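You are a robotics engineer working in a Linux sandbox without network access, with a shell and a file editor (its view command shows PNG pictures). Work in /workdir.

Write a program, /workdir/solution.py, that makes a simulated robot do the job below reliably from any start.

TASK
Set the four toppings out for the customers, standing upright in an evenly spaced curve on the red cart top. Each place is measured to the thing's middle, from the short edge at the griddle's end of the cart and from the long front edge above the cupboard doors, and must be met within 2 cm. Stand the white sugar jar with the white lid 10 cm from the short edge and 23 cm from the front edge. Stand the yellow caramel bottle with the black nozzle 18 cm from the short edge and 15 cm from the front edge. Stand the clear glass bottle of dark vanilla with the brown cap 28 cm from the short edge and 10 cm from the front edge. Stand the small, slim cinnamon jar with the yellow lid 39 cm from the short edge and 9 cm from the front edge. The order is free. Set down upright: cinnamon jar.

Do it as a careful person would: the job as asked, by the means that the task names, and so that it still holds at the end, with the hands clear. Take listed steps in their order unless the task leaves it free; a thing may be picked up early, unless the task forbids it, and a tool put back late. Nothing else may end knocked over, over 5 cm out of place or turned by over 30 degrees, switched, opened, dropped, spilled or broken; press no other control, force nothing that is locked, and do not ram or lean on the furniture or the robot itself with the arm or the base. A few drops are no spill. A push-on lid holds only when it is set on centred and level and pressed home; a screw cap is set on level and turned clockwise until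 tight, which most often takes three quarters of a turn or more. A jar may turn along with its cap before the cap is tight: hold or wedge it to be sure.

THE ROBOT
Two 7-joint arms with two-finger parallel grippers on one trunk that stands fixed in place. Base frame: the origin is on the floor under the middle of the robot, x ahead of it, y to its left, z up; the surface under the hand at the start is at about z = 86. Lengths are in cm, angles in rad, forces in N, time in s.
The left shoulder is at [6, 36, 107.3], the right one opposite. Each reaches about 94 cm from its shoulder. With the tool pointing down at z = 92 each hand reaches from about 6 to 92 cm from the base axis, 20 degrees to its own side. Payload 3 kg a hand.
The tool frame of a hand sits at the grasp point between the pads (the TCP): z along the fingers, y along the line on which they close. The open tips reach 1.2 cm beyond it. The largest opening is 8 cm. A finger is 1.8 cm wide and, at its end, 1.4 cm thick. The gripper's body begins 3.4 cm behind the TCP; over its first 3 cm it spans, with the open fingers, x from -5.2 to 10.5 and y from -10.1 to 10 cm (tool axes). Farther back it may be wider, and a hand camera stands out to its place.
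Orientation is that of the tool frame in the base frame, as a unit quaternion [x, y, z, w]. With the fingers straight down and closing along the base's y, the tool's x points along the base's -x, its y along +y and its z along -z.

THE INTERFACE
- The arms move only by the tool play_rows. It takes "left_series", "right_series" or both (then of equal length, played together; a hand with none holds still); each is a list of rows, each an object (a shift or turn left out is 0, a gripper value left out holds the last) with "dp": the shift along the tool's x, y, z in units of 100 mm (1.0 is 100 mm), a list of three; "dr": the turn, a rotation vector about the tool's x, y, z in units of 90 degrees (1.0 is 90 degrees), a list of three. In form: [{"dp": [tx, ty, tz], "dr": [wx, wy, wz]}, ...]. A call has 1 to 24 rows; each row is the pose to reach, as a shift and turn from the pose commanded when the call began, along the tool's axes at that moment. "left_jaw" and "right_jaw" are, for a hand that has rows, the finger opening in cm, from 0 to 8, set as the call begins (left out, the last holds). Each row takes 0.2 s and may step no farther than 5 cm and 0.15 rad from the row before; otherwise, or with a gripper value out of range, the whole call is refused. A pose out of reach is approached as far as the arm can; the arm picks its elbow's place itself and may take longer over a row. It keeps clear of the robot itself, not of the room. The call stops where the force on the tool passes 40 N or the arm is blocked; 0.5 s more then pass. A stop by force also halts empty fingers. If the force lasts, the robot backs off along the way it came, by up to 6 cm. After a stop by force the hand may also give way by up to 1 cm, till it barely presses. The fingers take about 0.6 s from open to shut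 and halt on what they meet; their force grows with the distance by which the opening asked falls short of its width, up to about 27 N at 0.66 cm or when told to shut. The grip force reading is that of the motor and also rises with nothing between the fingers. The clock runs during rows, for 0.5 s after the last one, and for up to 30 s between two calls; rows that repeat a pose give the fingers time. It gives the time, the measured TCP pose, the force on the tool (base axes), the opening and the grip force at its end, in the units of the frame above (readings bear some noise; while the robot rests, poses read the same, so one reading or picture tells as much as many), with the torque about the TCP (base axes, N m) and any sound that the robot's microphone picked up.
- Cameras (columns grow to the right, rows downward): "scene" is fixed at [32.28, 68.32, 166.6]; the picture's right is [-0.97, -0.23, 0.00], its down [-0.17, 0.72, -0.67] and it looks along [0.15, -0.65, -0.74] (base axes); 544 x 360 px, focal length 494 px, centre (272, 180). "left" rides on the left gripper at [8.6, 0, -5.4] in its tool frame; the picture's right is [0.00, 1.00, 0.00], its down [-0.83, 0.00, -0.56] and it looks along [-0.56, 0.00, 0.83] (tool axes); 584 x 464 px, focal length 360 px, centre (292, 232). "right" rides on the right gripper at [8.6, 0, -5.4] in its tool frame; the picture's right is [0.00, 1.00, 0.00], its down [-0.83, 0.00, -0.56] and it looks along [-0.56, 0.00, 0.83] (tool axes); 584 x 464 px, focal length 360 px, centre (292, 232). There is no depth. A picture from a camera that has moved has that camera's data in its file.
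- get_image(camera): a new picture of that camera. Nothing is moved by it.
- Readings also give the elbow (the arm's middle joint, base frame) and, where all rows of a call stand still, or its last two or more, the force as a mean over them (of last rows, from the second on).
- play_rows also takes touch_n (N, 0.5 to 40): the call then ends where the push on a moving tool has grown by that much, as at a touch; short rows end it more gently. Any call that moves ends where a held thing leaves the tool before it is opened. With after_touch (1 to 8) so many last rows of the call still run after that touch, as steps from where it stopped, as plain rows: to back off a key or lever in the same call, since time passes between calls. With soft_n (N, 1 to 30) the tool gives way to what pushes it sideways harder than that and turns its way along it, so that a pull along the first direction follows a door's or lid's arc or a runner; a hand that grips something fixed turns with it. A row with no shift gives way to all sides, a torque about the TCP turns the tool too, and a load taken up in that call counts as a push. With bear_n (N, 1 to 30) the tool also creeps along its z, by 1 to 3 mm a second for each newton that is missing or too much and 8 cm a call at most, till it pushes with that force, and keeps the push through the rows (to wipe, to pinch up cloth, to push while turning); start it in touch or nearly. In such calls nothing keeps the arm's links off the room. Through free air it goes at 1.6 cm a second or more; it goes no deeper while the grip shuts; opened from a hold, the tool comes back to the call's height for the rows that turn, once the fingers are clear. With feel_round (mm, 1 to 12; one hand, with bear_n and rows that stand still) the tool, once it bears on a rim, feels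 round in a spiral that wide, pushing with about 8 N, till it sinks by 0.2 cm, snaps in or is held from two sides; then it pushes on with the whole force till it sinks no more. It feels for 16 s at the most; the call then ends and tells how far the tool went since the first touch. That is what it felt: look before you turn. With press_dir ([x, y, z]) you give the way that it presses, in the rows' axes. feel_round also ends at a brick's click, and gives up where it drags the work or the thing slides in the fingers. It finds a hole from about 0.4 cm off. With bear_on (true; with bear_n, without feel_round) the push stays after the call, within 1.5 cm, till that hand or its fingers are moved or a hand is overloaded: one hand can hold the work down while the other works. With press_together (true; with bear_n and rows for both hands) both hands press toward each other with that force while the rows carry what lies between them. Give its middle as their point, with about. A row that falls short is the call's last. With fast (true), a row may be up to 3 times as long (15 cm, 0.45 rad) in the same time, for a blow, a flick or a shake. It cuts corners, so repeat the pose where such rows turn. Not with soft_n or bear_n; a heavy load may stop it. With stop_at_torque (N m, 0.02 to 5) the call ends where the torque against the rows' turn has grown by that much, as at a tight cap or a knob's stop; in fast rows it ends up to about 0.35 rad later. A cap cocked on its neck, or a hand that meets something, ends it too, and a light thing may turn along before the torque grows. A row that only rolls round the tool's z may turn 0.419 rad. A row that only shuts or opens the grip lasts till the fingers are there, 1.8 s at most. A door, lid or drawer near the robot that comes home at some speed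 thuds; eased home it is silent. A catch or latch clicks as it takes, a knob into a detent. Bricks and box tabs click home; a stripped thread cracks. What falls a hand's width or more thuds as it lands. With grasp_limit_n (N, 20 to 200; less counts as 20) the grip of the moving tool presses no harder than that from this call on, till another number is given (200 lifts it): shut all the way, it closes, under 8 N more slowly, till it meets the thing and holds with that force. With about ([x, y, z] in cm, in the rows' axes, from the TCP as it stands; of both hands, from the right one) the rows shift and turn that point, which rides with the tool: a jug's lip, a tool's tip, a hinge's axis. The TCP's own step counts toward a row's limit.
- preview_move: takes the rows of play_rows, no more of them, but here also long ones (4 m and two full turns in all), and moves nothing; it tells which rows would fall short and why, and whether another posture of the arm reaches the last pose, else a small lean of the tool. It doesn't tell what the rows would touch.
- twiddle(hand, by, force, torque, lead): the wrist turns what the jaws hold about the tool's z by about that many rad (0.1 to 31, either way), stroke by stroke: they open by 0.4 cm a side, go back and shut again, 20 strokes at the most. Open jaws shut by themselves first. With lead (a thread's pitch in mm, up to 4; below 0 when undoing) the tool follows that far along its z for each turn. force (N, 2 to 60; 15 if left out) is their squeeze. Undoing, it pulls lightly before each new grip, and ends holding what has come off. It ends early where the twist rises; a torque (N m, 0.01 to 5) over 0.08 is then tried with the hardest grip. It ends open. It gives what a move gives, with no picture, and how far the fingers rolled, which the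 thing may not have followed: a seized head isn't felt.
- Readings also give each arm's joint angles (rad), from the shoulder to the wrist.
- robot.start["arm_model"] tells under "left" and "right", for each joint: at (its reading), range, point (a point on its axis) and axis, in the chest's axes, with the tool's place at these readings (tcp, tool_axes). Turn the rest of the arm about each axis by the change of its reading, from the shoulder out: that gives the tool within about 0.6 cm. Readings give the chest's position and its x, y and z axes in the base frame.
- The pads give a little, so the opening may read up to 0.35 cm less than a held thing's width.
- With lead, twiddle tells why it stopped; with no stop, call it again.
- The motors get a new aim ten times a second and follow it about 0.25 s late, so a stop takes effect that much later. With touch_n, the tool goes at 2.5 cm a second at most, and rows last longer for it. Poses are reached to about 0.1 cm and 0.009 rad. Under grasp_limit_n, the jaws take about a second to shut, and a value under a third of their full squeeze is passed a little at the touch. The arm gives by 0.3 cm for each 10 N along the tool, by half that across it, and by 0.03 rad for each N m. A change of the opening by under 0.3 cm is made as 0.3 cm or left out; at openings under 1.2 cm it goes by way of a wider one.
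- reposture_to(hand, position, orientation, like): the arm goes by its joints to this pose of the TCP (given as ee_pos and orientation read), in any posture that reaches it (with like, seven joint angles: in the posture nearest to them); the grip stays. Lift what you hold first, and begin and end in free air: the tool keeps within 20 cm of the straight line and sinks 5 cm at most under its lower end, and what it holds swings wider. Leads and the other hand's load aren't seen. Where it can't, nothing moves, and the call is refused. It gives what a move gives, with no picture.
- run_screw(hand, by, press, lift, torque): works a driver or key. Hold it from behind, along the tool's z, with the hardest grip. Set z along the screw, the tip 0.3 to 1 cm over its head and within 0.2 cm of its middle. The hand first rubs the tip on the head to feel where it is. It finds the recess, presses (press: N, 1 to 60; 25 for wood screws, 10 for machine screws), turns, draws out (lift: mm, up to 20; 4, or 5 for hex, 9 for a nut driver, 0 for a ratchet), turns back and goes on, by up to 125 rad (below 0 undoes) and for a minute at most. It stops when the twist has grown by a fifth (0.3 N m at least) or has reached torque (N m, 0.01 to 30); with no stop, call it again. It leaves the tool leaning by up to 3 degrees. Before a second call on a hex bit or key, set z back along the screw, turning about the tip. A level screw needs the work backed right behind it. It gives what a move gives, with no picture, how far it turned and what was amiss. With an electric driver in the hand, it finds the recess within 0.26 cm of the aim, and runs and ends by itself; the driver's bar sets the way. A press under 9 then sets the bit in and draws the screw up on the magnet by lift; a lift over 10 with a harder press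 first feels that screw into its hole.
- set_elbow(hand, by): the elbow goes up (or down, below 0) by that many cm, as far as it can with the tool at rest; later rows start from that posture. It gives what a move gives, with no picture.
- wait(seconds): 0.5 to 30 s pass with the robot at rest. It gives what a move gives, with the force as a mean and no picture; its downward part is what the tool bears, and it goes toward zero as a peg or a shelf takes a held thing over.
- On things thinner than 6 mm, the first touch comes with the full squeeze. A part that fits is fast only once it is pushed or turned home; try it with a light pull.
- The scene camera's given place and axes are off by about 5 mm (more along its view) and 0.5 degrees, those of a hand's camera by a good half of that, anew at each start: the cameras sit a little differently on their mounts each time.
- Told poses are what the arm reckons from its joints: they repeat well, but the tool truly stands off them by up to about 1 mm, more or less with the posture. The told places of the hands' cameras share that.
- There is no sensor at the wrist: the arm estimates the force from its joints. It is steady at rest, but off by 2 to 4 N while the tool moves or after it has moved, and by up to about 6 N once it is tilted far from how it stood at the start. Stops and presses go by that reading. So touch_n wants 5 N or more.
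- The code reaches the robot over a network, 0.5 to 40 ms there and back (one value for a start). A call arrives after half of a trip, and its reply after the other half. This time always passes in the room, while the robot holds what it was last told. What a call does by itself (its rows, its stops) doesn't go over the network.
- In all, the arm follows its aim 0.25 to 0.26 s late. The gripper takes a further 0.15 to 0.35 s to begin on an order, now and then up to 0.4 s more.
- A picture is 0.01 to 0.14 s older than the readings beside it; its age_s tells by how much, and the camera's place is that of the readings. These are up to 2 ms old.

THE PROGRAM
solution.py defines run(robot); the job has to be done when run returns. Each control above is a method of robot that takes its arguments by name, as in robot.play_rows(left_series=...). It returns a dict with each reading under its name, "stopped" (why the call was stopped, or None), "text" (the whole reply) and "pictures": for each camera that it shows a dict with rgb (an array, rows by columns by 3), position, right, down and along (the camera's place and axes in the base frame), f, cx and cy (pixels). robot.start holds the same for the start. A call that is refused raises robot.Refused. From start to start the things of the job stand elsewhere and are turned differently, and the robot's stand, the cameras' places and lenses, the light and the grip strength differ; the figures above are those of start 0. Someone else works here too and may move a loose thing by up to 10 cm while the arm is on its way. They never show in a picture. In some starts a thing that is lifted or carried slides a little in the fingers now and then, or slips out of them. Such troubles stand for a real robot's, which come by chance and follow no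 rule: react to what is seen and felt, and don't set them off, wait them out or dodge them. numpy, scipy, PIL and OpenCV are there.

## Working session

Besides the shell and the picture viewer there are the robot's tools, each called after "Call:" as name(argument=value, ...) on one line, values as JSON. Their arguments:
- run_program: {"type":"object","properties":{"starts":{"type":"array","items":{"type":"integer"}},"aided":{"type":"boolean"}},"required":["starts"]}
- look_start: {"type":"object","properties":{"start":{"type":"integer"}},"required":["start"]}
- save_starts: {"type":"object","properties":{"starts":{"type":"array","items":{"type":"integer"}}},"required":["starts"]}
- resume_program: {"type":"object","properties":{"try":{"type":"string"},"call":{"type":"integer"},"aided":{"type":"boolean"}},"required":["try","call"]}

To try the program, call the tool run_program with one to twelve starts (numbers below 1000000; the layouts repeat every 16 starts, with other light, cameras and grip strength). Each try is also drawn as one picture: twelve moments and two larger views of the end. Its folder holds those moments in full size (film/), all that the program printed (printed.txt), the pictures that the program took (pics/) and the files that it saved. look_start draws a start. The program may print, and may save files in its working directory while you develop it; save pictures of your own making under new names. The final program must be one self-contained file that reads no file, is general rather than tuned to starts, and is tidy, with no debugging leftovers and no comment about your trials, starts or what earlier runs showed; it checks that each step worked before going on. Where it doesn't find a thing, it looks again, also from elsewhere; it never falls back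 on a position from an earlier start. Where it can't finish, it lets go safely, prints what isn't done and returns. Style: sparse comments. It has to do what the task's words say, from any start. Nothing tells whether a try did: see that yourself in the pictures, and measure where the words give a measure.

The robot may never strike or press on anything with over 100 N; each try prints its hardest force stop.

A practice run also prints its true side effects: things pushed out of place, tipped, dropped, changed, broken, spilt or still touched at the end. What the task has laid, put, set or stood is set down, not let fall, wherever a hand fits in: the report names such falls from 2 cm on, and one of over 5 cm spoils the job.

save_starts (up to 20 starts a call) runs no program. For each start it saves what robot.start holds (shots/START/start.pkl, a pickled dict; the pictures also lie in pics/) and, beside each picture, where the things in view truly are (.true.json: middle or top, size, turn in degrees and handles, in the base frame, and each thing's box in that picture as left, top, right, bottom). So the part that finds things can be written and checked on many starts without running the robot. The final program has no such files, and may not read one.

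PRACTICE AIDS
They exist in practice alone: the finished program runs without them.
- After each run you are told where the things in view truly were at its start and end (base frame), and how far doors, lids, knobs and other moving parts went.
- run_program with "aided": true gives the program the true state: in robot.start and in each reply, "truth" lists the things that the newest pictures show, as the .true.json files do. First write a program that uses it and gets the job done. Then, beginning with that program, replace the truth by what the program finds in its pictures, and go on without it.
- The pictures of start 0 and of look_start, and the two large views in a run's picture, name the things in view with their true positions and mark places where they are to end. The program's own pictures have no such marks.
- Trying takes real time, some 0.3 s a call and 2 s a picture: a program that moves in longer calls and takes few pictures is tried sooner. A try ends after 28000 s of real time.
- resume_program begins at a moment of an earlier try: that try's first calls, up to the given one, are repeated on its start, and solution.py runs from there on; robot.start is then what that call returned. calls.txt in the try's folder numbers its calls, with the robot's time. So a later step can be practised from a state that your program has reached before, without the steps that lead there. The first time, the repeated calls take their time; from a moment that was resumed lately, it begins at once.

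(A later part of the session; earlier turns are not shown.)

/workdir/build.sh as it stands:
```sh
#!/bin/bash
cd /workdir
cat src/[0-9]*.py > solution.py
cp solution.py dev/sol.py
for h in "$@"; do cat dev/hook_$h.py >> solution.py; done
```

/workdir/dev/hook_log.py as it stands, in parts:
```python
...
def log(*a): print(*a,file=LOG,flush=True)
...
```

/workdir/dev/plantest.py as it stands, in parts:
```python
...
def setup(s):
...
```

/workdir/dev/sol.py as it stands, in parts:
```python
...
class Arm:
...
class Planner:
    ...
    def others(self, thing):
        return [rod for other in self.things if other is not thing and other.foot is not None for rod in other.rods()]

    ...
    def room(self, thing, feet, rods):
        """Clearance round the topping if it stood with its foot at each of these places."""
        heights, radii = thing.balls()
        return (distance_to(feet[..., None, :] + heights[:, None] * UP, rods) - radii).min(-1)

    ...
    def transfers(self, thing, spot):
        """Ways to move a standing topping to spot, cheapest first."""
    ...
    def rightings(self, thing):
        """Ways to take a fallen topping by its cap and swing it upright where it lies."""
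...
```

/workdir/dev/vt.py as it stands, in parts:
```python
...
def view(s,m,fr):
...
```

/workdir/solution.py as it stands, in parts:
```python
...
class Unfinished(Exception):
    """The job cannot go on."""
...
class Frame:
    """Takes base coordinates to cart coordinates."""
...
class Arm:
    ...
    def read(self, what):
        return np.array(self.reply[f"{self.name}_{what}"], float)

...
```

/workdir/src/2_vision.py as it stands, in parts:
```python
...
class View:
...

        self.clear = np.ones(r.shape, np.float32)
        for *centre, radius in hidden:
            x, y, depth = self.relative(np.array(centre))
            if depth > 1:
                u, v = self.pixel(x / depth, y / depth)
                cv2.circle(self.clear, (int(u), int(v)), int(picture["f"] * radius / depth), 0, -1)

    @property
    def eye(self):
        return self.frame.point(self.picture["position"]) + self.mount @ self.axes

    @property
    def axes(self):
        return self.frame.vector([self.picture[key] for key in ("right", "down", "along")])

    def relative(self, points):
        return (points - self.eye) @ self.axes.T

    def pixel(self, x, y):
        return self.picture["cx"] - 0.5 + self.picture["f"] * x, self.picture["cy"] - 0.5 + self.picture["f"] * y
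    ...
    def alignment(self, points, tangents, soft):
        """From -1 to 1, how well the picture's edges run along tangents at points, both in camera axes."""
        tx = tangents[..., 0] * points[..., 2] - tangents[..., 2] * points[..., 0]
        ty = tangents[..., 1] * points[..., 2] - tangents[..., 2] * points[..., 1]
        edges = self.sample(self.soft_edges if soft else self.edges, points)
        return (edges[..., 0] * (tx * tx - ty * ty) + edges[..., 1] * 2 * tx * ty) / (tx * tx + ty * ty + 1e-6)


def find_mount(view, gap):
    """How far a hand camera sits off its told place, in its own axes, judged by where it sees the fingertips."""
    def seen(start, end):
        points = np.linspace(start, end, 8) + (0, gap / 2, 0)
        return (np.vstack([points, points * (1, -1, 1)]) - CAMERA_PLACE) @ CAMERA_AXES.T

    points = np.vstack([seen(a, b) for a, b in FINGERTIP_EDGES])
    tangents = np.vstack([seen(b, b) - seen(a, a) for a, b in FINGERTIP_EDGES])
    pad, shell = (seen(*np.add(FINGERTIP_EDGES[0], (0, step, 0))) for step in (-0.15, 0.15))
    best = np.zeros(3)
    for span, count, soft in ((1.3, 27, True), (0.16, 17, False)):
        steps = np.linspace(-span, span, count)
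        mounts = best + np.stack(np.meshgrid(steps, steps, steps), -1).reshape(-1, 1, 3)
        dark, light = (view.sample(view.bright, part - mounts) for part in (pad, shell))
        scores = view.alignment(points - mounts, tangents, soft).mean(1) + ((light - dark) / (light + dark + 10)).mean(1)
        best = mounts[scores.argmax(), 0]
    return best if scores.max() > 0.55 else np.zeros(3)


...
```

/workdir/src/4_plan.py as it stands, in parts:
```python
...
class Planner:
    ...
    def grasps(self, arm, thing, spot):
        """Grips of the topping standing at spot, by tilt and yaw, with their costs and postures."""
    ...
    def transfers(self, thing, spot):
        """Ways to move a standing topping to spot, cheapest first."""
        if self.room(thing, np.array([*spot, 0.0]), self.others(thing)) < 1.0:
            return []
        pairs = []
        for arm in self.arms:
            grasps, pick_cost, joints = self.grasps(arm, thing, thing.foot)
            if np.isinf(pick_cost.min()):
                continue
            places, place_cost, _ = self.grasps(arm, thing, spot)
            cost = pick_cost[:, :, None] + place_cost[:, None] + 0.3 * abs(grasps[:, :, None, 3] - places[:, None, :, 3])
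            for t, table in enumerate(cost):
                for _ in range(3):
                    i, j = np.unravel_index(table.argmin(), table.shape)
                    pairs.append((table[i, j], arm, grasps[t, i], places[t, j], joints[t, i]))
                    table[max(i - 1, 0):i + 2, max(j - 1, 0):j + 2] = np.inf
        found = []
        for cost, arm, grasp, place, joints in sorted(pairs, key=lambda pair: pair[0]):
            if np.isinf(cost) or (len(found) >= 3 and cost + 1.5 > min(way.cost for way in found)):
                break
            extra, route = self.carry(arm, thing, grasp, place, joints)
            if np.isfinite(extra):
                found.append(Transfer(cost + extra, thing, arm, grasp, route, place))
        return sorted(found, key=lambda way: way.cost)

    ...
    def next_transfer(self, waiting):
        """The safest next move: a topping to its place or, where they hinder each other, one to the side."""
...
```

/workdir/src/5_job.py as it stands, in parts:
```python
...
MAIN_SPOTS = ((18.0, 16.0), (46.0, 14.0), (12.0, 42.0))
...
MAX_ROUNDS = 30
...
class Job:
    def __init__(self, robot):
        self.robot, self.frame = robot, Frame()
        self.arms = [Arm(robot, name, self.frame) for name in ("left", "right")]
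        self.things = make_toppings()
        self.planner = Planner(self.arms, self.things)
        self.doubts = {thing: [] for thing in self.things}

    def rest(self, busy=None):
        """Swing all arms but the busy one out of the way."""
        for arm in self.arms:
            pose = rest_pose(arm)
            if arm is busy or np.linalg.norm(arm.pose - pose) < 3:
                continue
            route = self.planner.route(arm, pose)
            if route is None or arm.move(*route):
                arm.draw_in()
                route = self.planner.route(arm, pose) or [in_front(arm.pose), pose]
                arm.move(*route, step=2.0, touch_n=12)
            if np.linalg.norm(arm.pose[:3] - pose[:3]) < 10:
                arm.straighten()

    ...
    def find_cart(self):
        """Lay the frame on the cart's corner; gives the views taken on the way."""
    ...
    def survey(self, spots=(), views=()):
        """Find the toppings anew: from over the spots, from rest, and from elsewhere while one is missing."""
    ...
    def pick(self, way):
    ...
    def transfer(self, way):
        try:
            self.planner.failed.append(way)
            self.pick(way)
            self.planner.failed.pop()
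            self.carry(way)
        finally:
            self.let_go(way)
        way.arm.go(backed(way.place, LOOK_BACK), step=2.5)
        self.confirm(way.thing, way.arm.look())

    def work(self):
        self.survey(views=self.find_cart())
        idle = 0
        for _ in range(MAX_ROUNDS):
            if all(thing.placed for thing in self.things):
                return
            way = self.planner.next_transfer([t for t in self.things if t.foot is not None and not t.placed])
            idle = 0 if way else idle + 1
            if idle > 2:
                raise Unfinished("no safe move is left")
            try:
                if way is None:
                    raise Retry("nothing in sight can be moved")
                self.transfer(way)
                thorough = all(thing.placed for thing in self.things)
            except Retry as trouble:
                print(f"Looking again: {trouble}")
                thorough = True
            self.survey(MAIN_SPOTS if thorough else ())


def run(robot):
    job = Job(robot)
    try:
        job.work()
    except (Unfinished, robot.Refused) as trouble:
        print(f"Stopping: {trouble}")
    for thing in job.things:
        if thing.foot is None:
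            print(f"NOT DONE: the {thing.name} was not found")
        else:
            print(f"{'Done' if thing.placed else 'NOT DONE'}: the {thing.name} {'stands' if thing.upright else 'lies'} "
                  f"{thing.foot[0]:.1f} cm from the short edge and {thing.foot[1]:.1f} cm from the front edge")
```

Call:
run_program(starts=[71,73], aided=true)

```text
start 71: the program ran to its end; ended at 265 s after 155 calls; force stops 0; side effects: cinnamon tipped; picture: runs/014_start71/film.png
truly, at the start (base frame, cm): vanilla bottle middle [82.4, -29.0, 93.7], turned 41.0 degrees; caramel sauce bottle middle [56.1, 22.0, 92.1], turned 17.0 degrees; sugar jar middle [77.8, 37.6, 92.8], turned 66.0 degrees; cinnamon jar middle [62.4, 1.3, 91.0], turned -71.0 degrees; black nozzle cap middle [56.1, 22.0, 100.2], turned 17.0 degrees; paper tray middle [77.8, 21.7, 98.1], turned -41.0 degrees; paper tray middle [77.8, 21.7, 97.9], turned -41.0 degrees; paper tray middle [77.8, 21.7, 97.7], turned -41.0 degrees; paper tray middle [77.8, 21.7, 97.5], turned -41.0 degrees; paper tray middle [77.8, 21.7, 97.3], turned -41.0 degrees; paper tray middle [77.8, 21.7, 97.1], turned -41.0 degrees; paper tray pack middle [77.8, 21.7, 94.0], turned -41.0 degrees; lid middle [62.4, 1.3, 95.4], turned -71.0 degrees; white sugar lid middle [77.8, 37.6, 99.4], turned 66.0 degrees; paper tray pack middle [77.8, 21.7, 88.7], turned -41.0 degrees; paper napkin middle [89.0, 41.5, 91.7], its own corners [[80.4, 41.6, 91.7], [88.8, 32.9, 91.7], [97.5, 41.3, 91.7], [89.1, 50.0, 91.7]], 100% lying open
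truly, at the end (base frame, cm): vanilla bottle middle [56.5, -8.2, 93.7], turned 125.0 degrees; cart front strip top [118.8, -66.4, 86.0], turned -45.0 degrees; caramel sauce bottle middle [53.1, 2.8, 92.1], turned 118.0 degrees; sugar jar middle [53.1, 14.2, 92.8], turned 115.0 degrees; cinnamon jar middle [69.5, -14.3, 88.2], turned -59.0 degrees; white sugar lid middle [53.1, 14.2, 99.4], turned 115.0 degrees; brown vanilla cap middle [56.5, -8.2, 100.9], turned 125.0 degrees; black nozzle cap middle [53.1, 2.8, 100.2], turned 118.0 degrees
truly, parts that move: thermostat dial turns from 0 (shut) to 240 (open) degrees: 0 at the start, 0 to 0 on the way, 0 at the end; griddle power switch turns from -14 (shut) to 14 (open) degrees: -14 at the start, -14 to -14 on the way, -14 at the end
Looking again: knock
Looking again: nothing in sight can be moved
Looking again: nothing in sight can be moved
Stopping: no safe move is left
Done: the sugar jar stands 9.9 cm from the short edge and 23.1 cm from the front edge
Done: the caramel bottle stands 17.9 cm from the short edge and 14.9 cm from the front edge
Done: the vanilla bottle stands 28.2 cm from the short edge and 9.5 cm from the front edge
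NOT DONE: the cinnamon jar lies 40.4 cm from the short edge and 9.6 cm from the front edge

start 73: the program ran to its end; ended at 288 s after 178 calls; force stops 0; side effects: cinnamon tipped; picture: runs/014_start73/film.png
truly, at the start (base frame, cm): vanilla bottle middle [81.0, -23.1, 93.7], turned 98.0 degrees; cart front strip top [125.9, -66.5, 86.0], turned -45.0 degrees; caramel sauce bottle middle [68.0, 22.9, 92.1], turned -140.0 degrees; sugar jar middle [84.9, 37.5, 92.8], turned 66.0 degrees; cinnamon jar middle [69.8, 1.3, 91.0], turned -45.0 degrees; black nozzle cap middle [68.0, 22.9, 100.2], turned -140.0 degrees; lid middle [69.8, 1.3, 95.4], turned -45.0 degrees; paper tray middle [84.9, 21.7, 98.1], turned -41.0 degrees; paper tray middle [84.9, 21.7, 97.9], turned -41.0 degrees; paper tray middle [84.9, 21.7, 97.7], turned -41.0 degrees; paper tray middle [84.9, 21.7, 97.5], turned -41.0 degrees; paper tray middle [84.9, 21.7, 97.3], turned -41.0 degrees; paper tray middle [84.9, 21.7, 97.1], turned -41.0 degrees; paper tray pack middle [84.9, 21.7, 94.0], turned -41.0 degrees; white sugar lid middle [84.9, 37.5, 99.4], turned 66.0 degrees; brown vanilla cap middle [81.0, -23.1, 100.9], turned 98.0 degrees
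truly, at the end (base frame, cm): vanilla bottle middle [63.8, -7.8, 93.7], turned 115.0 degrees; cart front strip top [125.9, -66.5, 86.0], turned -45.0 degrees; caramel sauce bottle middle [60.0, 2.6, 92.1], turned -130.0 degrees; sugar jar middle [60.2, 14.0, 92.8], turned 103.0 degrees; cinnamon jar middle [76.9, -15.5, 88.2], turned -80.0 degrees; white sugar lid middle [60.2, 14.0, 99.4], turned 103.0 degrees; brown vanilla cap middle [63.8, -7.8, 100.9], turned 115.0 degrees
truly, parts that move: thermostat dial turns from 0 (shut) to 240 (open) degrees: 0 at the start, 0 to 0 on the way, 0 at the end; griddle power switch turns from -14 (shut) to 14 (open) degrees: -14 at the start, -14 to -14 on the way, -14 at the end
Looking again: knock
Looking again: nothing in sight can be moved
Looking again: nothing in sight can be moved
Stopping: no safe move is left
Done: the sugar jar stands 9.9 cm from the short edge and 23.2 cm from the front edge
Done: the caramel bottle stands 17.9 cm from the short edge and 15.0 cm from the front edge
Done: the vanilla bottle stands 28.0 cm from the short edge and 10.0 cm from the front edge
NOT DONE: the cinnamon jar lies 39.9 cm from the short edge and 9.9 cm from the front edge
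```

```bash
cd /workdir; for s in 71 73; do grep -E "PLAN|KNOCK|TRUE|\['" runs/014_start$s/log.txt | grep -v "touch_n': 5" | cut -c1-170 | head -30; echo; done
```

```text
PLAN cinnamon jar right 1.4 [25.72 20.51  9.2   1.37  0.  ] [39.    9.    9.2   1.37  0.  ] [35.02 12.45 12.2   1.37  0.  ]
KNOCK cinnamon jar [41.03 13.17  8.87  1.37 -0.62] [0.19 0.98 0.  ]
    TRUE cinnamon jar [25.67 20.54  5.  ] -> [41.65 14.6   2.2 ] tilt 90
PLAN caramel bottle left 3.4 [ 6.43 30.67 11.9  -0.27 -0.79] [18.   15.   11.9   1.48 -0.79] [16.84 16.57 14.9   1.3  -0.79]
    TRUE caramel sauce bottle [ 6.44 30.73  6.1 ] -> [17.96 15.1   6.1 ] tilt 0
PLAN sugar jar left 6.0 [10.75 57.07 13.2  -1.03 -0.42] [10.   23.   13.2  -0.18 -0.42] [10.08 26.41 16.2  -0.26 -0.42]
    TRUE sugar jar [10.82 57.17  6.8 ] -> [ 9.9  23.16  6.8 ] tilt 0
PLAN vanilla bottle right 8.0 [61.31 13.15 14.7   1.14  0.79] [28.   10.   14.7   2.6   0.79] [45.5   2.62 19.2   1.87  0.79]
    TRUE vanilla bottle [61.23 13.26  7.7 ] -> [28.14  9.73  7.7 ] tilt 0
PLAN none
PLAN none
PLAN none

PLAN cinnamon jar right 1.8 [25.72 20.87  9.2   1.31  0.26] [39.    9.    9.2   1.08  0.26] [29.7  17.31 12.2   1.24  0.26]
KNOCK cinnamon jar [41.08 13.15  8.87  1.08 -0.36] [0.47 0.88 0.  ]
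  mv r 56.1 2  [40.95 13.    9.86] gap 8.0 [0.6, -1.5, -0.4] ['right hand out of reach, approached as far as the arm can: row 1 (row 1: the arm is stretched; short by 3.0
  mv r 56.9 4  [40.92 13.04 10.08] gap 8.0 [0.3, 0.2, 0.3] ['right hand out of reach, approached as far as the arm can: row 1 (row 1: the arm is stretched; short by 1.1 c
    TRUE cinnamon jar [25.73 21.04  5.  ] -> [42.7  14.09  2.2 ] tilt 90
PLAN caramel bottle left 2.8 [ 9.25 34.89 11.9  -2.04 -0.79] [18.   15.   11.9  -1.86 -0.79] [17.12 16.99 14.9  -1.88 -0.79]
    TRUE caramel sauce bottle [ 9.28 34.99  6.1 ] -> [17.95 14.97  6.1 ] tilt 0
PLAN vanilla bottle right 1.6 [51.11 11.75 14.7   0.95  0.26] [56.   10.   14.7   0.89  0.26] [55.51 10.17 17.7   0.9   0.26]
    TRUE vanilla bottle [50.97 11.6   7.7 ] -> [56.34 10.32  7.7 ] tilt 0
PLAN sugar jar left 8.2 [10.89 57.29 13.2  -1.03 -0.42] [10.   23.   13.2  -0.39 -0.42] [10.09 26.43 16.2  -0.45 -0.42]
    TRUE sugar jar [11.   57.33  6.8 ] -> [10.04 23.18  6.8 ] tilt 0
PLAN vanilla bottle right 4.2 [56.18 10.04 14.7   1.41  0.26] [28.   10.   14.7   1.76  0.26] [42.1   4.02 19.2   1.59  0.26]
    TRUE vanilla bottle [56.27 10.39  7.7 ] -> [27.98 10.29  7.7 ] tilt 0
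PLAN none
PLAN none
PLAN none
```

```bash
cd /workdir/dev; cat > r2.py <<'E'
from plantest import *
import sol
arms,things,P=setup(7)
for o in things: o.foot=np.r_[o.goal,0]
t=things[3];h=76;t.axis=np.array([np.cos(np.radians(h)),np.sin(np.radians(h)),0]);t.foot=np.r_[41.65,14.6,t.radius]-t.axis*t.height/2
print([(w.cost,w.grasp,w.place) for w in P.rightings(t)])
things[2].foot=None
print([(w.cost,w.grasp,w.place) for w in P.rightings(t)])
c0=sol.crowding;L=[]
def c(x): L.append(np.round(np.max(x),1));return c0(x)
sol.crowding=c
r0=Arm.rehearse
def r(a,paths,*k):
    L.clear();o=r0(a,paths,*k);i=paths[:,0,2].argmin();l=list(L);L.clear();o2=r0(a,paths[:i+1],*k)
    print(a.name,np.degrees(paths[i,0,3:]).round(),'links,hand',*l,'| to grasp',*L,o2[0].min().round(1),o2[1][0].round(1),o[0].min());return o
Arm.rehearse=r
P.rightings(t)
E
python3 r2.py
```

```text
[]
[]
left [ 76. -42.] links,hand -7.8 -4.8 | to grasp -7.8 -4.8 inf [-0.   1.2  0.6  0.8 -0.   1.5  1.1] inf
left [ 76. -30.] links,hand 2.1 -3.1 | to grasp 5.3 -3.1 inf [ 0.2  1.1  0.6  0.6 -0.1  1.6  1.2] inf
left [ 76. -15.] links,hand -2.4 -0.9 | to grasp -2.4 -0.4 inf [0.1 0.8 0.3 0.9 0.  1.  1.2] inf
left [-104.   28.] links,hand -1.7 -2.7 | to grasp 2.9 -2.7 inf [ 0.1  1.   0.8  1.2 -0.1  1.2 -2. ] inf
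left [-104.   15.] links,hand -2.8 -2.4 | to grasp 7.2 -2.4 inf [ 0.6  1.6  0.2  0.2  0.   1.9 -2. ] inf
left [-104.    2.] links,hand 2.1 -2.4 | to grasp 5.2 -2.4 inf [ 0.6  1.4  0.   0.3 -0.   1.5 -2. ] inf
right [ 76. -42.] links,hand 3.9 -4.8 | to grasp 3.9 -4.8 inf [ 0.4  1.4 -0.5  0.3  0.4  2.3 -0.3] inf
right [ 76. -30.] links,hand -6.0 -3.1 | to grasp -6.0 -3.1 inf [ 0.2  1.2  0.5  0.7 -0.5  1.8 -0. ] inf
right [ 76. -15.] links,hand -7.4 -0.9 | to grasp -3.0 -0.4 inf [ 0.4  1.6  0.2 -0.2 -0.2  2.  -0.2] inf
right [256.  28.] links,hand 6.7 -2.7 | to grasp 6.7 -2.7 inf [ 0.4  1.3  0.1  0.5 -0.1  1.9 -3.3] inf
right [256.  15.] links,hand -8.4 -2.4 | to grasp 3.8 -2.4 inf [ 0.4  1.6 -0.1 -0.2  0.1  2.  -3.3] inf
right [256.   2.] links,hand 6.4 -2.4 | to grasp 9.5 -2.4 inf [ 0.2  0.7  0.1  1.5 -0.1  1.  -3.3] inf
```

```bash
cd /workdir && cat > dev/hook_stale.py <<'E'

RNG=np.random.default_rng(3);STALE={};BLIND=[0]
_survey=Job.survey;_watch=Job.watch;_confirm=Job.confirm;_next=Planner.next_transfer
def nxt(P,waiting):
    w=_next(P,waiting)
    if w is None or w.thing in STALE: BLIND[0]=0;return w
    t=w.thing;BLIND[0]=STALE[t]=len(STALE);real=t.foot
    for _ in range(200):
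        a=RNG.uniform(0,7);f=real+RNG.uniform(3,8)*np.array([np.cos(a),np.sin(a),0])
        if f[:2].min()>3 and P.room(t,f,P.others(t))>1.5: t.foot=f;break
    log('STALE',t.name,real,t.foot,BLIND)
    ws=P.transfers(t,w.place[:2])
    return ws[0] if ws else w
def watch(j):
    if BLIND[0]: BLIND[0]-=1
    else: _watch(j)
def confirm(j,t,v):
    if BLIND[0]: BLIND[0]-=1
    else: _confirm(j,t,v)
Planner.next_transfer=nxt;Job.watch=watch;Job.confirm=confirm
E
./build.sh log stale
```

```text
(no output)
```

Call:
run_program(starts=[64,72,81], aided=true)

```text
start 64: the program ran to its end; ended at 361 s after 222 calls; force stops 0; side effects: none; picture: runs/015_start64/film.png
truly, at the start (base frame, cm): vanilla bottle middle [34.6, -9.8, 93.7], turned -85.0 degrees; caramel sauce bottle middle [46.6, 21.2, 92.1], turned -165.0 degrees; sugar jar middle [76.6, 16.5, 92.8], turned 21.0 degrees; cinnamon jar middle [42.6, 0.0, 91.0], turned -166.0 degrees; black nozzle cap middle [46.6, 21.2, 100.2], turned -165.0 degrees; ladle middle [51.3, -27.0, 104.6], turned -140.0 degrees; brown vanilla cap middle [34.6, -9.8, 100.9], turned -85.0 degrees; lid middle [42.6, 0.0, 95.4], turned -166.0 degrees; paper tray middle [65.4, 5.3, 98.1], turned -86.0 degrees; paper tray middle [65.4, 5.3, 97.9], turned -86.0 degrees; paper tray middle [65.4, 5.3, 97.7], turned -86.0 degrees; paper tray middle [65.4, 5.3, 97.5], turned -86.0 degrees; paper tray middle [65.4, 5.3, 97.3], turned -86.0 degrees; thermostat dial middle [45.7, -28.5, 93.3], turned to 0.0 degrees (shut 0.0, open 240.0); paper tray middle [65.4, 5.3, 97.1], turned -86.0 degrees; white sugar lid middle [76.6, 16.5, 99.4], turned 21.0 degrees
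truly, at the end (base frame, cm): vanilla bottle middle [29.7, -0.6, 93.7], turned -86.0 degrees; cart front strip top [32.0, -86.0, 86.0], turned -90.0 degrees; caramel sauce bottle middle [34.4, 9.1, 92.1], turned -84.0 degrees; sugar jar middle [42.4, 17.1, 92.8], turned -36.0 degrees; cinnamon jar middle [28.3, -11.7, 91.0], turned 158.0 degrees; ladle middle [51.3, -27.0, 104.6], turned -140.0 degrees; white sugar lid middle [42.4, 17.1, 99.4], turned -36.0 degrees; black nozzle cap middle [34.4, 9.1, 100.2], turned -84.0 degrees; thermostat dial middle [45.7, -28.5, 93.3], turned to 0.0 degrees (shut 0.0, open 240.0); lid middle [28.3, -11.7, 95.4], turned 158.0 degrees; griddle power switch middle [46.4, -40.0, 93.4], turned to -14.0 degrees (shut -14.0, open 14.0); brown vanilla cap middle [29.7, -0.6, 100.9], turned -86.0 degrees; crepe griddle middle [68.6, -28.5, 94.2], turned -90.0 degrees; paper tray middle [65.4, 5.3, 98.1], turned -86.0 degrees; paper tray middle [65.4, 5.3, 97.9], turned -86.0 degrees; paper tray middle [65.4, 5.3, 97.7], turned -86.0 degrees
truly, parts that move: thermostat dial turns from 0 (shut) to 240 (open) degrees: 0 at the start, 0 to 0 on the way, 0 at the end; griddle power switch turns from -14 (shut) to 14 (open) degrees: -14 at the start, -14 to -14 on the way, -14 at the end
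Looking again: the vanilla bottle seems to have been moved
Looking again: the cinnamon jar is not where it was expected
Looking again: the caramel bottle is not where it was expected
Looking again: stopped in row 5 (left hand): the force on the tool changed by as much as was asked; the commanded pose now lies on the row's line, as far along as the tool got
Done: the sugar jar stands 10.2 cm from the short edge and 23.0 cm from the front edge
Done: the caramel bottle stands 18.1 cm from the short edge and 15.1 cm from the front edge
Done: the vanilla bottle stands 27.8 cm from the short edge and 10.2 cm from the front edge
Done: the cinnamon jar stands 38.8 cm from the short edge and 9.0 cm from the front edge

start 72: the program ran to its end; ended at 339 s after 209 calls; force stops 0; side effects: none; picture: runs/015_start72/film.png
truly, at the start (base frame, cm): vanilla bottle middle [78.4, -30.3, 93.7], turned -95.0 degrees; caramel sauce bottle middle [60.1, 23.8, 92.1], turned 12.0 degrees; sugar jar middle [77.8, 37.6, 92.8], turned 66.0 degrees; cinnamon jar middle [65.6, 5.1, 91.0], turned -20.0 degrees; black nozzle cap middle [60.1, 23.8, 100.2], turned 12.0 degrees; brown vanilla cap middle [78.4, -30.3, 100.9], turned -95.0 degrees; white sugar lid middle [77.8, 37.6, 99.4], turned 66.0 degrees; paper tray middle [77.8, 21.7, 98.1], turned -41.0 degrees; paper tray middle [77.8, 21.7, 97.9], turned -41.0 degrees; paper tray middle [77.8, 21.7, 97.7], turned -41.0 degrees; paper tray middle [77.8, 21.7, 97.5], turned -41.0 degrees; paper tray middle [77.8, 21.7, 97.3], turned -41.0 degrees; paper tray middle [77.8, 21.7, 97.1], turned -41.0 degrees; lid middle [65.6, 5.1, 95.4], turned -20.0 degrees; paper tray pack middle [77.8, 21.7, 94.0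], turned -41.0 degrees; ladle middle [90.7, -11.0, 104.6], turned -95.0 degrees
truly, at the end (base frame, cm): vanilla bottle middle [56.7, -8.0, 93.7], turned -85.0 degrees; cart front strip top [118.8, -66.4, 86.0], turned -45.0 degrees; caramel sauce bottle middle [53.3, 2.7, 92.1], turned -27.0 degrees; sugar jar middle [53.1, 13.9, 92.8], turned 57.0 degrees; cinnamon jar middle [63.8, -16.5, 91.0], turned -21.0 degrees; white sugar lid middle [53.1, 13.9, 99.4], turned 57.0 degrees; brown vanilla cap middle [56.7, -8.0, 100.9], turned -85.0 degrees; lid middle [63.8, -16.5, 95.4], turned -21.0 degrees; black nozzle cap middle [53.3, 2.7, 100.2], turned -27.0 degrees
truly, parts that move: thermostat dial turns from 0 (shut) to 240 (open) degrees: 0 at the start, 0 to 0 on the way, 0 at the end; griddle power switch turns from -14 (shut) to 14 (open) degrees: -14 at the start, -14 to -14 on the way, -14 at the end
Looking again: the cinnamon jar seems to have been moved
Looking again: the vanilla bottle is not where it was expected
Looking again: stopped in row 8 (left hand): the force on the tool changed by as much as was asked; the commanded pose now lies on the row's line, as far along as the tool got
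Looking again: stopped in row 4 (left hand): the force on the tool changed by as much as was asked; the commanded pose now lies on the row's line, as far along as the tool got
Done: the sugar jar stands 10.0 cm from the short edge and 22.9 cm from the front edge
Done: the caramel bottle stands 18.2 cm from the short edge and 14.9 cm from the front edge
Done: the vanilla bottle stands 28.0 cm from the short edge and 9.7 cm from the front edge
Done: the cinnamon jar stands 39.1 cm from the short edge and 8.9 cm from the front edge

start 81: the program ran to its end; ended at 286 s after 200 calls; force stops 0; side effects: none; picture: runs/015_start81/film.png
truly, at the start (base frame, cm): vanilla bottle middle [26.3, -67.5, 93.7], turned -175.0 degrees; caramel sauce bottle middle [47.1, -25.4, 92.1], turned 104.0 degrees; sugar jar middle [76.6, -28.5, 92.8], turned 21.0 degrees; cinnamon jar middle [36.7, -43.3, 91.0], turned 30.0 degrees; lid middle [36.7, -43.3, 95.4], turned 30.0 degrees; brown vanilla cap middle [26.3, -67.5, 100.9], turned -175.0 degrees; ladle middle [51.3, -71.9, 104.6], turned -140.0 degrees; thermostat dial middle [45.7, -73.5, 93.3], turned to 0.0 degrees (shut 0.0, open 240.0); black nozzle cap middle [47.1, -25.4, 100.2], turned 104.0 degrees; paper tray middle [65.4, -39.7, 98.1], turned -86.0 degrees; paper tray middle [65.4, -39.7, 97.9], turned -86.0 degrees; paper tray middle [65.4, -39.7, 97.7], turned -86.0 degrees; paper tray middle [65.4, -39.7, 97.5], turned -86.0 degrees; paper tray middle [65.4, -39.7, 97.3], turned -86.0 degrees; paper tray middle [65.4, -39.7, 97.1], turned -86.0 degrees; paper tray pack middle [65.4, -39.7, 94.0], turned -86.0 degrees
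truly, at the end (base frame, cm): vanilla bottle middle [29.7, -45.6, 93.7], turned -170.0 degrees; cart front strip top [32.0, -131.0, 86.0], turned -90.0 degrees; caramel sauce bottle middle [34.6, -35.5, 92.1], turned 106.0 degrees; sugar jar middle [42.7, -27.3, 92.8], turned 27.0 degrees; cinnamon jar middle [28.6, -56.6, 91.0], turned 60.0 degrees; brown vanilla cap middle [29.7, -45.6, 100.9], turned -170.0 degrees; lid middle [28.6, -56.6, 95.4], turned 60.0 degrees; black nozzle cap middle [34.6, -35.5, 100.2], turned 106.0 degrees; ladle middle [51.3, -71.9, 104.6], turned -140.0 degrees; thermostat dial middle [45.7, -73.5, 93.3], turned to 0.0 degrees (shut 0.0, open 240.0); white sugar lid middle [42.7, -27.3, 99.4], turned 27.0 degrees
truly, parts that move: thermostat dial turns from 0 (shut) to 240 (open) degrees: 0 at the start, 0 to 0 on the way, 0 at the end; griddle power switch turns from -14 (shut) to 14 (open) degrees: -14 at the start, -14 to -14 on the way, -14 at the end
Looking again: the cinnamon jar seems to have been moved
Looking again: the caramel bottle is not where it was expected
Looking again: the vanilla bottle is not where it was expected
Looking again: stopped in row 4 (right hand): the force on the tool changed by as much as was asked; the commanded pose now lies on the row's line, as far along as the tool got
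Done: the sugar jar stands 9.9 cm from the short edge and 23.2 cm from the front edge
Done: the caramel bottle stands 17.9 cm from the short edge and 15.0 cm from the front edge
Done: the vanilla bottle stands 27.9 cm from the short edge and 10.1 cm from the front edge
Done: the cinnamon jar stands 39.1 cm from the short edge and 8.9 cm from the front edge
```

```bash
cd /workdir/dev; python3 sum.py 015; grep -h STALE ../runs/015*/log.txt
```

```text
64 F(0.2,-0.1,-0.1) v5 |van r2 |van r2 miss2sug |cin l7 |car l3 |car l3 miss2sug |sug l6 !["stopped in row 5 (left hand): the force on the tool changed by as much as was asked; the |sug l6 |cin l7 {'van': 0.54, 'cin': 0.0, 'car': 0.0, 'sug': 0.43} emax6.0
72 F(-0.0,-0.1,-0.2) v5 |cin r2 |cin r2 |van r3 |van r3 |car r3 !["stopped in row 8 (left hand): the force on the tool changed by as much as was asked; the |car r3 |sug l6 !["stopped in row 4 (left hand): the force on the tool changed by as much as was asked; the *sugar jar [10.68 57.2 6.8 ] -> [10.4 57.2 6.8] tilt 0 |sug l6 {'cin': 0.63, 'van': 0.0, 'car': 0.52, 'sug': 0.77} emax6.0
81 F(0.1,0.1,0.1) v5 |cin r5 |cin r5 miss2van |car r2 |car r2 miss2van |van r5 |van r5 |sug r6 !["stopped in row 4 (right hand): the force on the tool changed by as much as was asked; th |sug r5 {'cin': 0.63, 'car': 0.0, 'van': 0.01, 'sug': 0.45} emax6.3
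STALE vanilla bottle [36.95 15.07  0.  ] [40.4  17.43  0.  ] [0]
STALE cinnamon jar [27.28 23.11  0.  ] [31.9  19.42  0.  ] [1]
STALE caramel bottle [ 6.07 27.13  0.  ] [10.16 30.29  0.  ] [2]
STALE sugar jar [10.75 57.13  0.  ] [ 7.04 56.33  0.  ] [3]
STALE cinnamon jar [25.25 25.6   0.  ] [28.71 27.96  0.  ] [0]
STALE vanilla bottle [59.15  9.55  0.  ] [63.76  5.86  0.  ] [1]
STALE caramel bottle [ 8.05 34.84  0.  ] [12.13 38.    0.  ] [2]
STALE sugar jar [10.65 56.87  0.  ] [ 6.94 56.07  0.  ] [3]
STALE cinnamon jar [25.75 17.17  0.  ] [29.21 19.53  0.  ] [0]
STALE caramel bottle [ 7.81 27.61  0.  ] [12.42 23.92  0.  ] [1]
STALE vanilla bottle [49.86  6.71  0.  ] [53.94  9.87  0.  ] [2]
STALE sugar jar [10.93 57.01  0.  ] [ 7.21 56.21  0.  ] [3]
```

```bash
cd /workdir && python3 - <<'E'
p='src/5_job.py';s=open(p).read()
s=s.replace("""            self.planner.failed.append(way)
            self.pick(way)
            self.planner.failed.pop()
""","""            self.pick(way)
""")
a=s.index("    def work(self)");b=s.index("def run(robot)")
s=s[:a]+'''    def attempt(self, way):
        try:
            self.transfer(way)
        except Retry as trouble:
            print(f"Looking again: {trouble}")
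            self.planner.failed.append(way)
            return False
        return True

    def work(self):
        self.survey(views=self.find_cart())
        idle = 0
        for _ in range(MAX_ROUNDS):
            if self.done:
                return
            way = self.planner.next_transfer([t for t in self.things if t.foot is not None and not t.placed])
            idle = 0 if way else idle + 1
            if idle > 2:
                raise Unfinished("no safe move is left")
            worked = way is not None and self.attempt(way)
            self.survey(() if worked and not self.done else MAIN_SPOTS)


'''+s[b:]
s=s.replace("""    def rest(self, busy=None):""","""    @property
    def done(self):
        return all(thing.placed for thing in self.things)

    def rest(self, busy=None):""")
s=s.replace("        self.robot, self.frame = robot, Frame()\n","        self.frame = Frame()\n")
open(p,'w').write(s)
p='src/2_vision.py';s=open(p).read()
s=s.replace("""        scores = view.alignment(points - mounts, tangents, soft).mean(1) + ((light - dark) / (light + dark + 10)).mean(1)
""","""        contrast = (light - dark) / (light + dark + 10)
        scores = view.alignment(points - mounts, tangents, soft).mean(1) + contrast.mean(1)
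""")
open(p,'w').write(s)
p='src/4_plan.py';s=open(p).read()
s=s.replace("""            cost = pick_cost[:, :, None] + place_cost[:, None] + 0.3 * abs(grasps[:, :, None, 3] - places[:, None, :, 3])
            for t, table in enumerate(cost):""","""            twist = np.abs(grasps[:, :, None, 3] - places[:, None, :, 3])
            for t, table in enumerate(pick_cost[:, :, None] + place_cost[:, None] + 0.3 * twist):""")
open(p,'w').write(s)
E
./build.sh; awk 'length>120{print FILENAME": "FNR}' solution.py; python3 -m pyflakes solution.py 2>&1 | head; python3 -m pycodestyle --max-line-length=120 solution.py 2>&1 | head; python3 - <<'E'
import ast,re,collections
s=open('/workdir/solution.py').read();c=collections.Counter(re.findall(r'[A-Za-z_]\w*',s))
t=ast.parse(s)
for n in ast.walk(t):
    nm=n.name if isinstance(n,(ast.FunctionDef,ast.ClassDef)) else n.id if isinstance(n,ast.Name) and isinstance(n.ctx,ast.Store) else n.attr if isinstance(n,ast.Attribute) and isinstance(n.ctx,ast.Store) else None
    if nm and c[nm]<2: print('once',nm)
print(len(s.split('\n')),re.findall(r'\n\n\n\n',s),re.findall(r'[^\n]\n\n?(?:def|class) \w+',s), [l for l in s.split('\n') if '#' in l])
E
```

```text
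python3.13: No module named pyflakes
python3.13: No module named pycodestyle
1094 [] [')\nclass Topping', 's\nclass Transfer'] ["# In the tool frame: the hand camera, and the edges it sees of a shut fingertip, the pad's seam first.", '    bands: tuple  # from the foot up: (lower height, upper height, lower radius, upper radius, colour)', '    sure: float  # the picture match from which it counts as seen', '    grips: list  # (tilt in degrees, height of the TCP), best first', "        # The nozzle has to pass beside the gripper's body, so this bottle is only held aslant.", "# The cart's fittings and cooking equipment: boxes as (low corner, high corner), rods as (end, end, radius).", '        # Edge directions as doubled angles, so that clutter cancels and an outline adds up.', "        if view.eye[edge] < 1:  # from outside, the top's red flank would be taken for it", '    route: np.ndarray  # lifted, by way of, over the place', '        # It may stand closer to something than it would be carried, but then must come no closer.', '            # Standing near a waiting topping or its place hinders the hand there, most of all at a lower one.']
```

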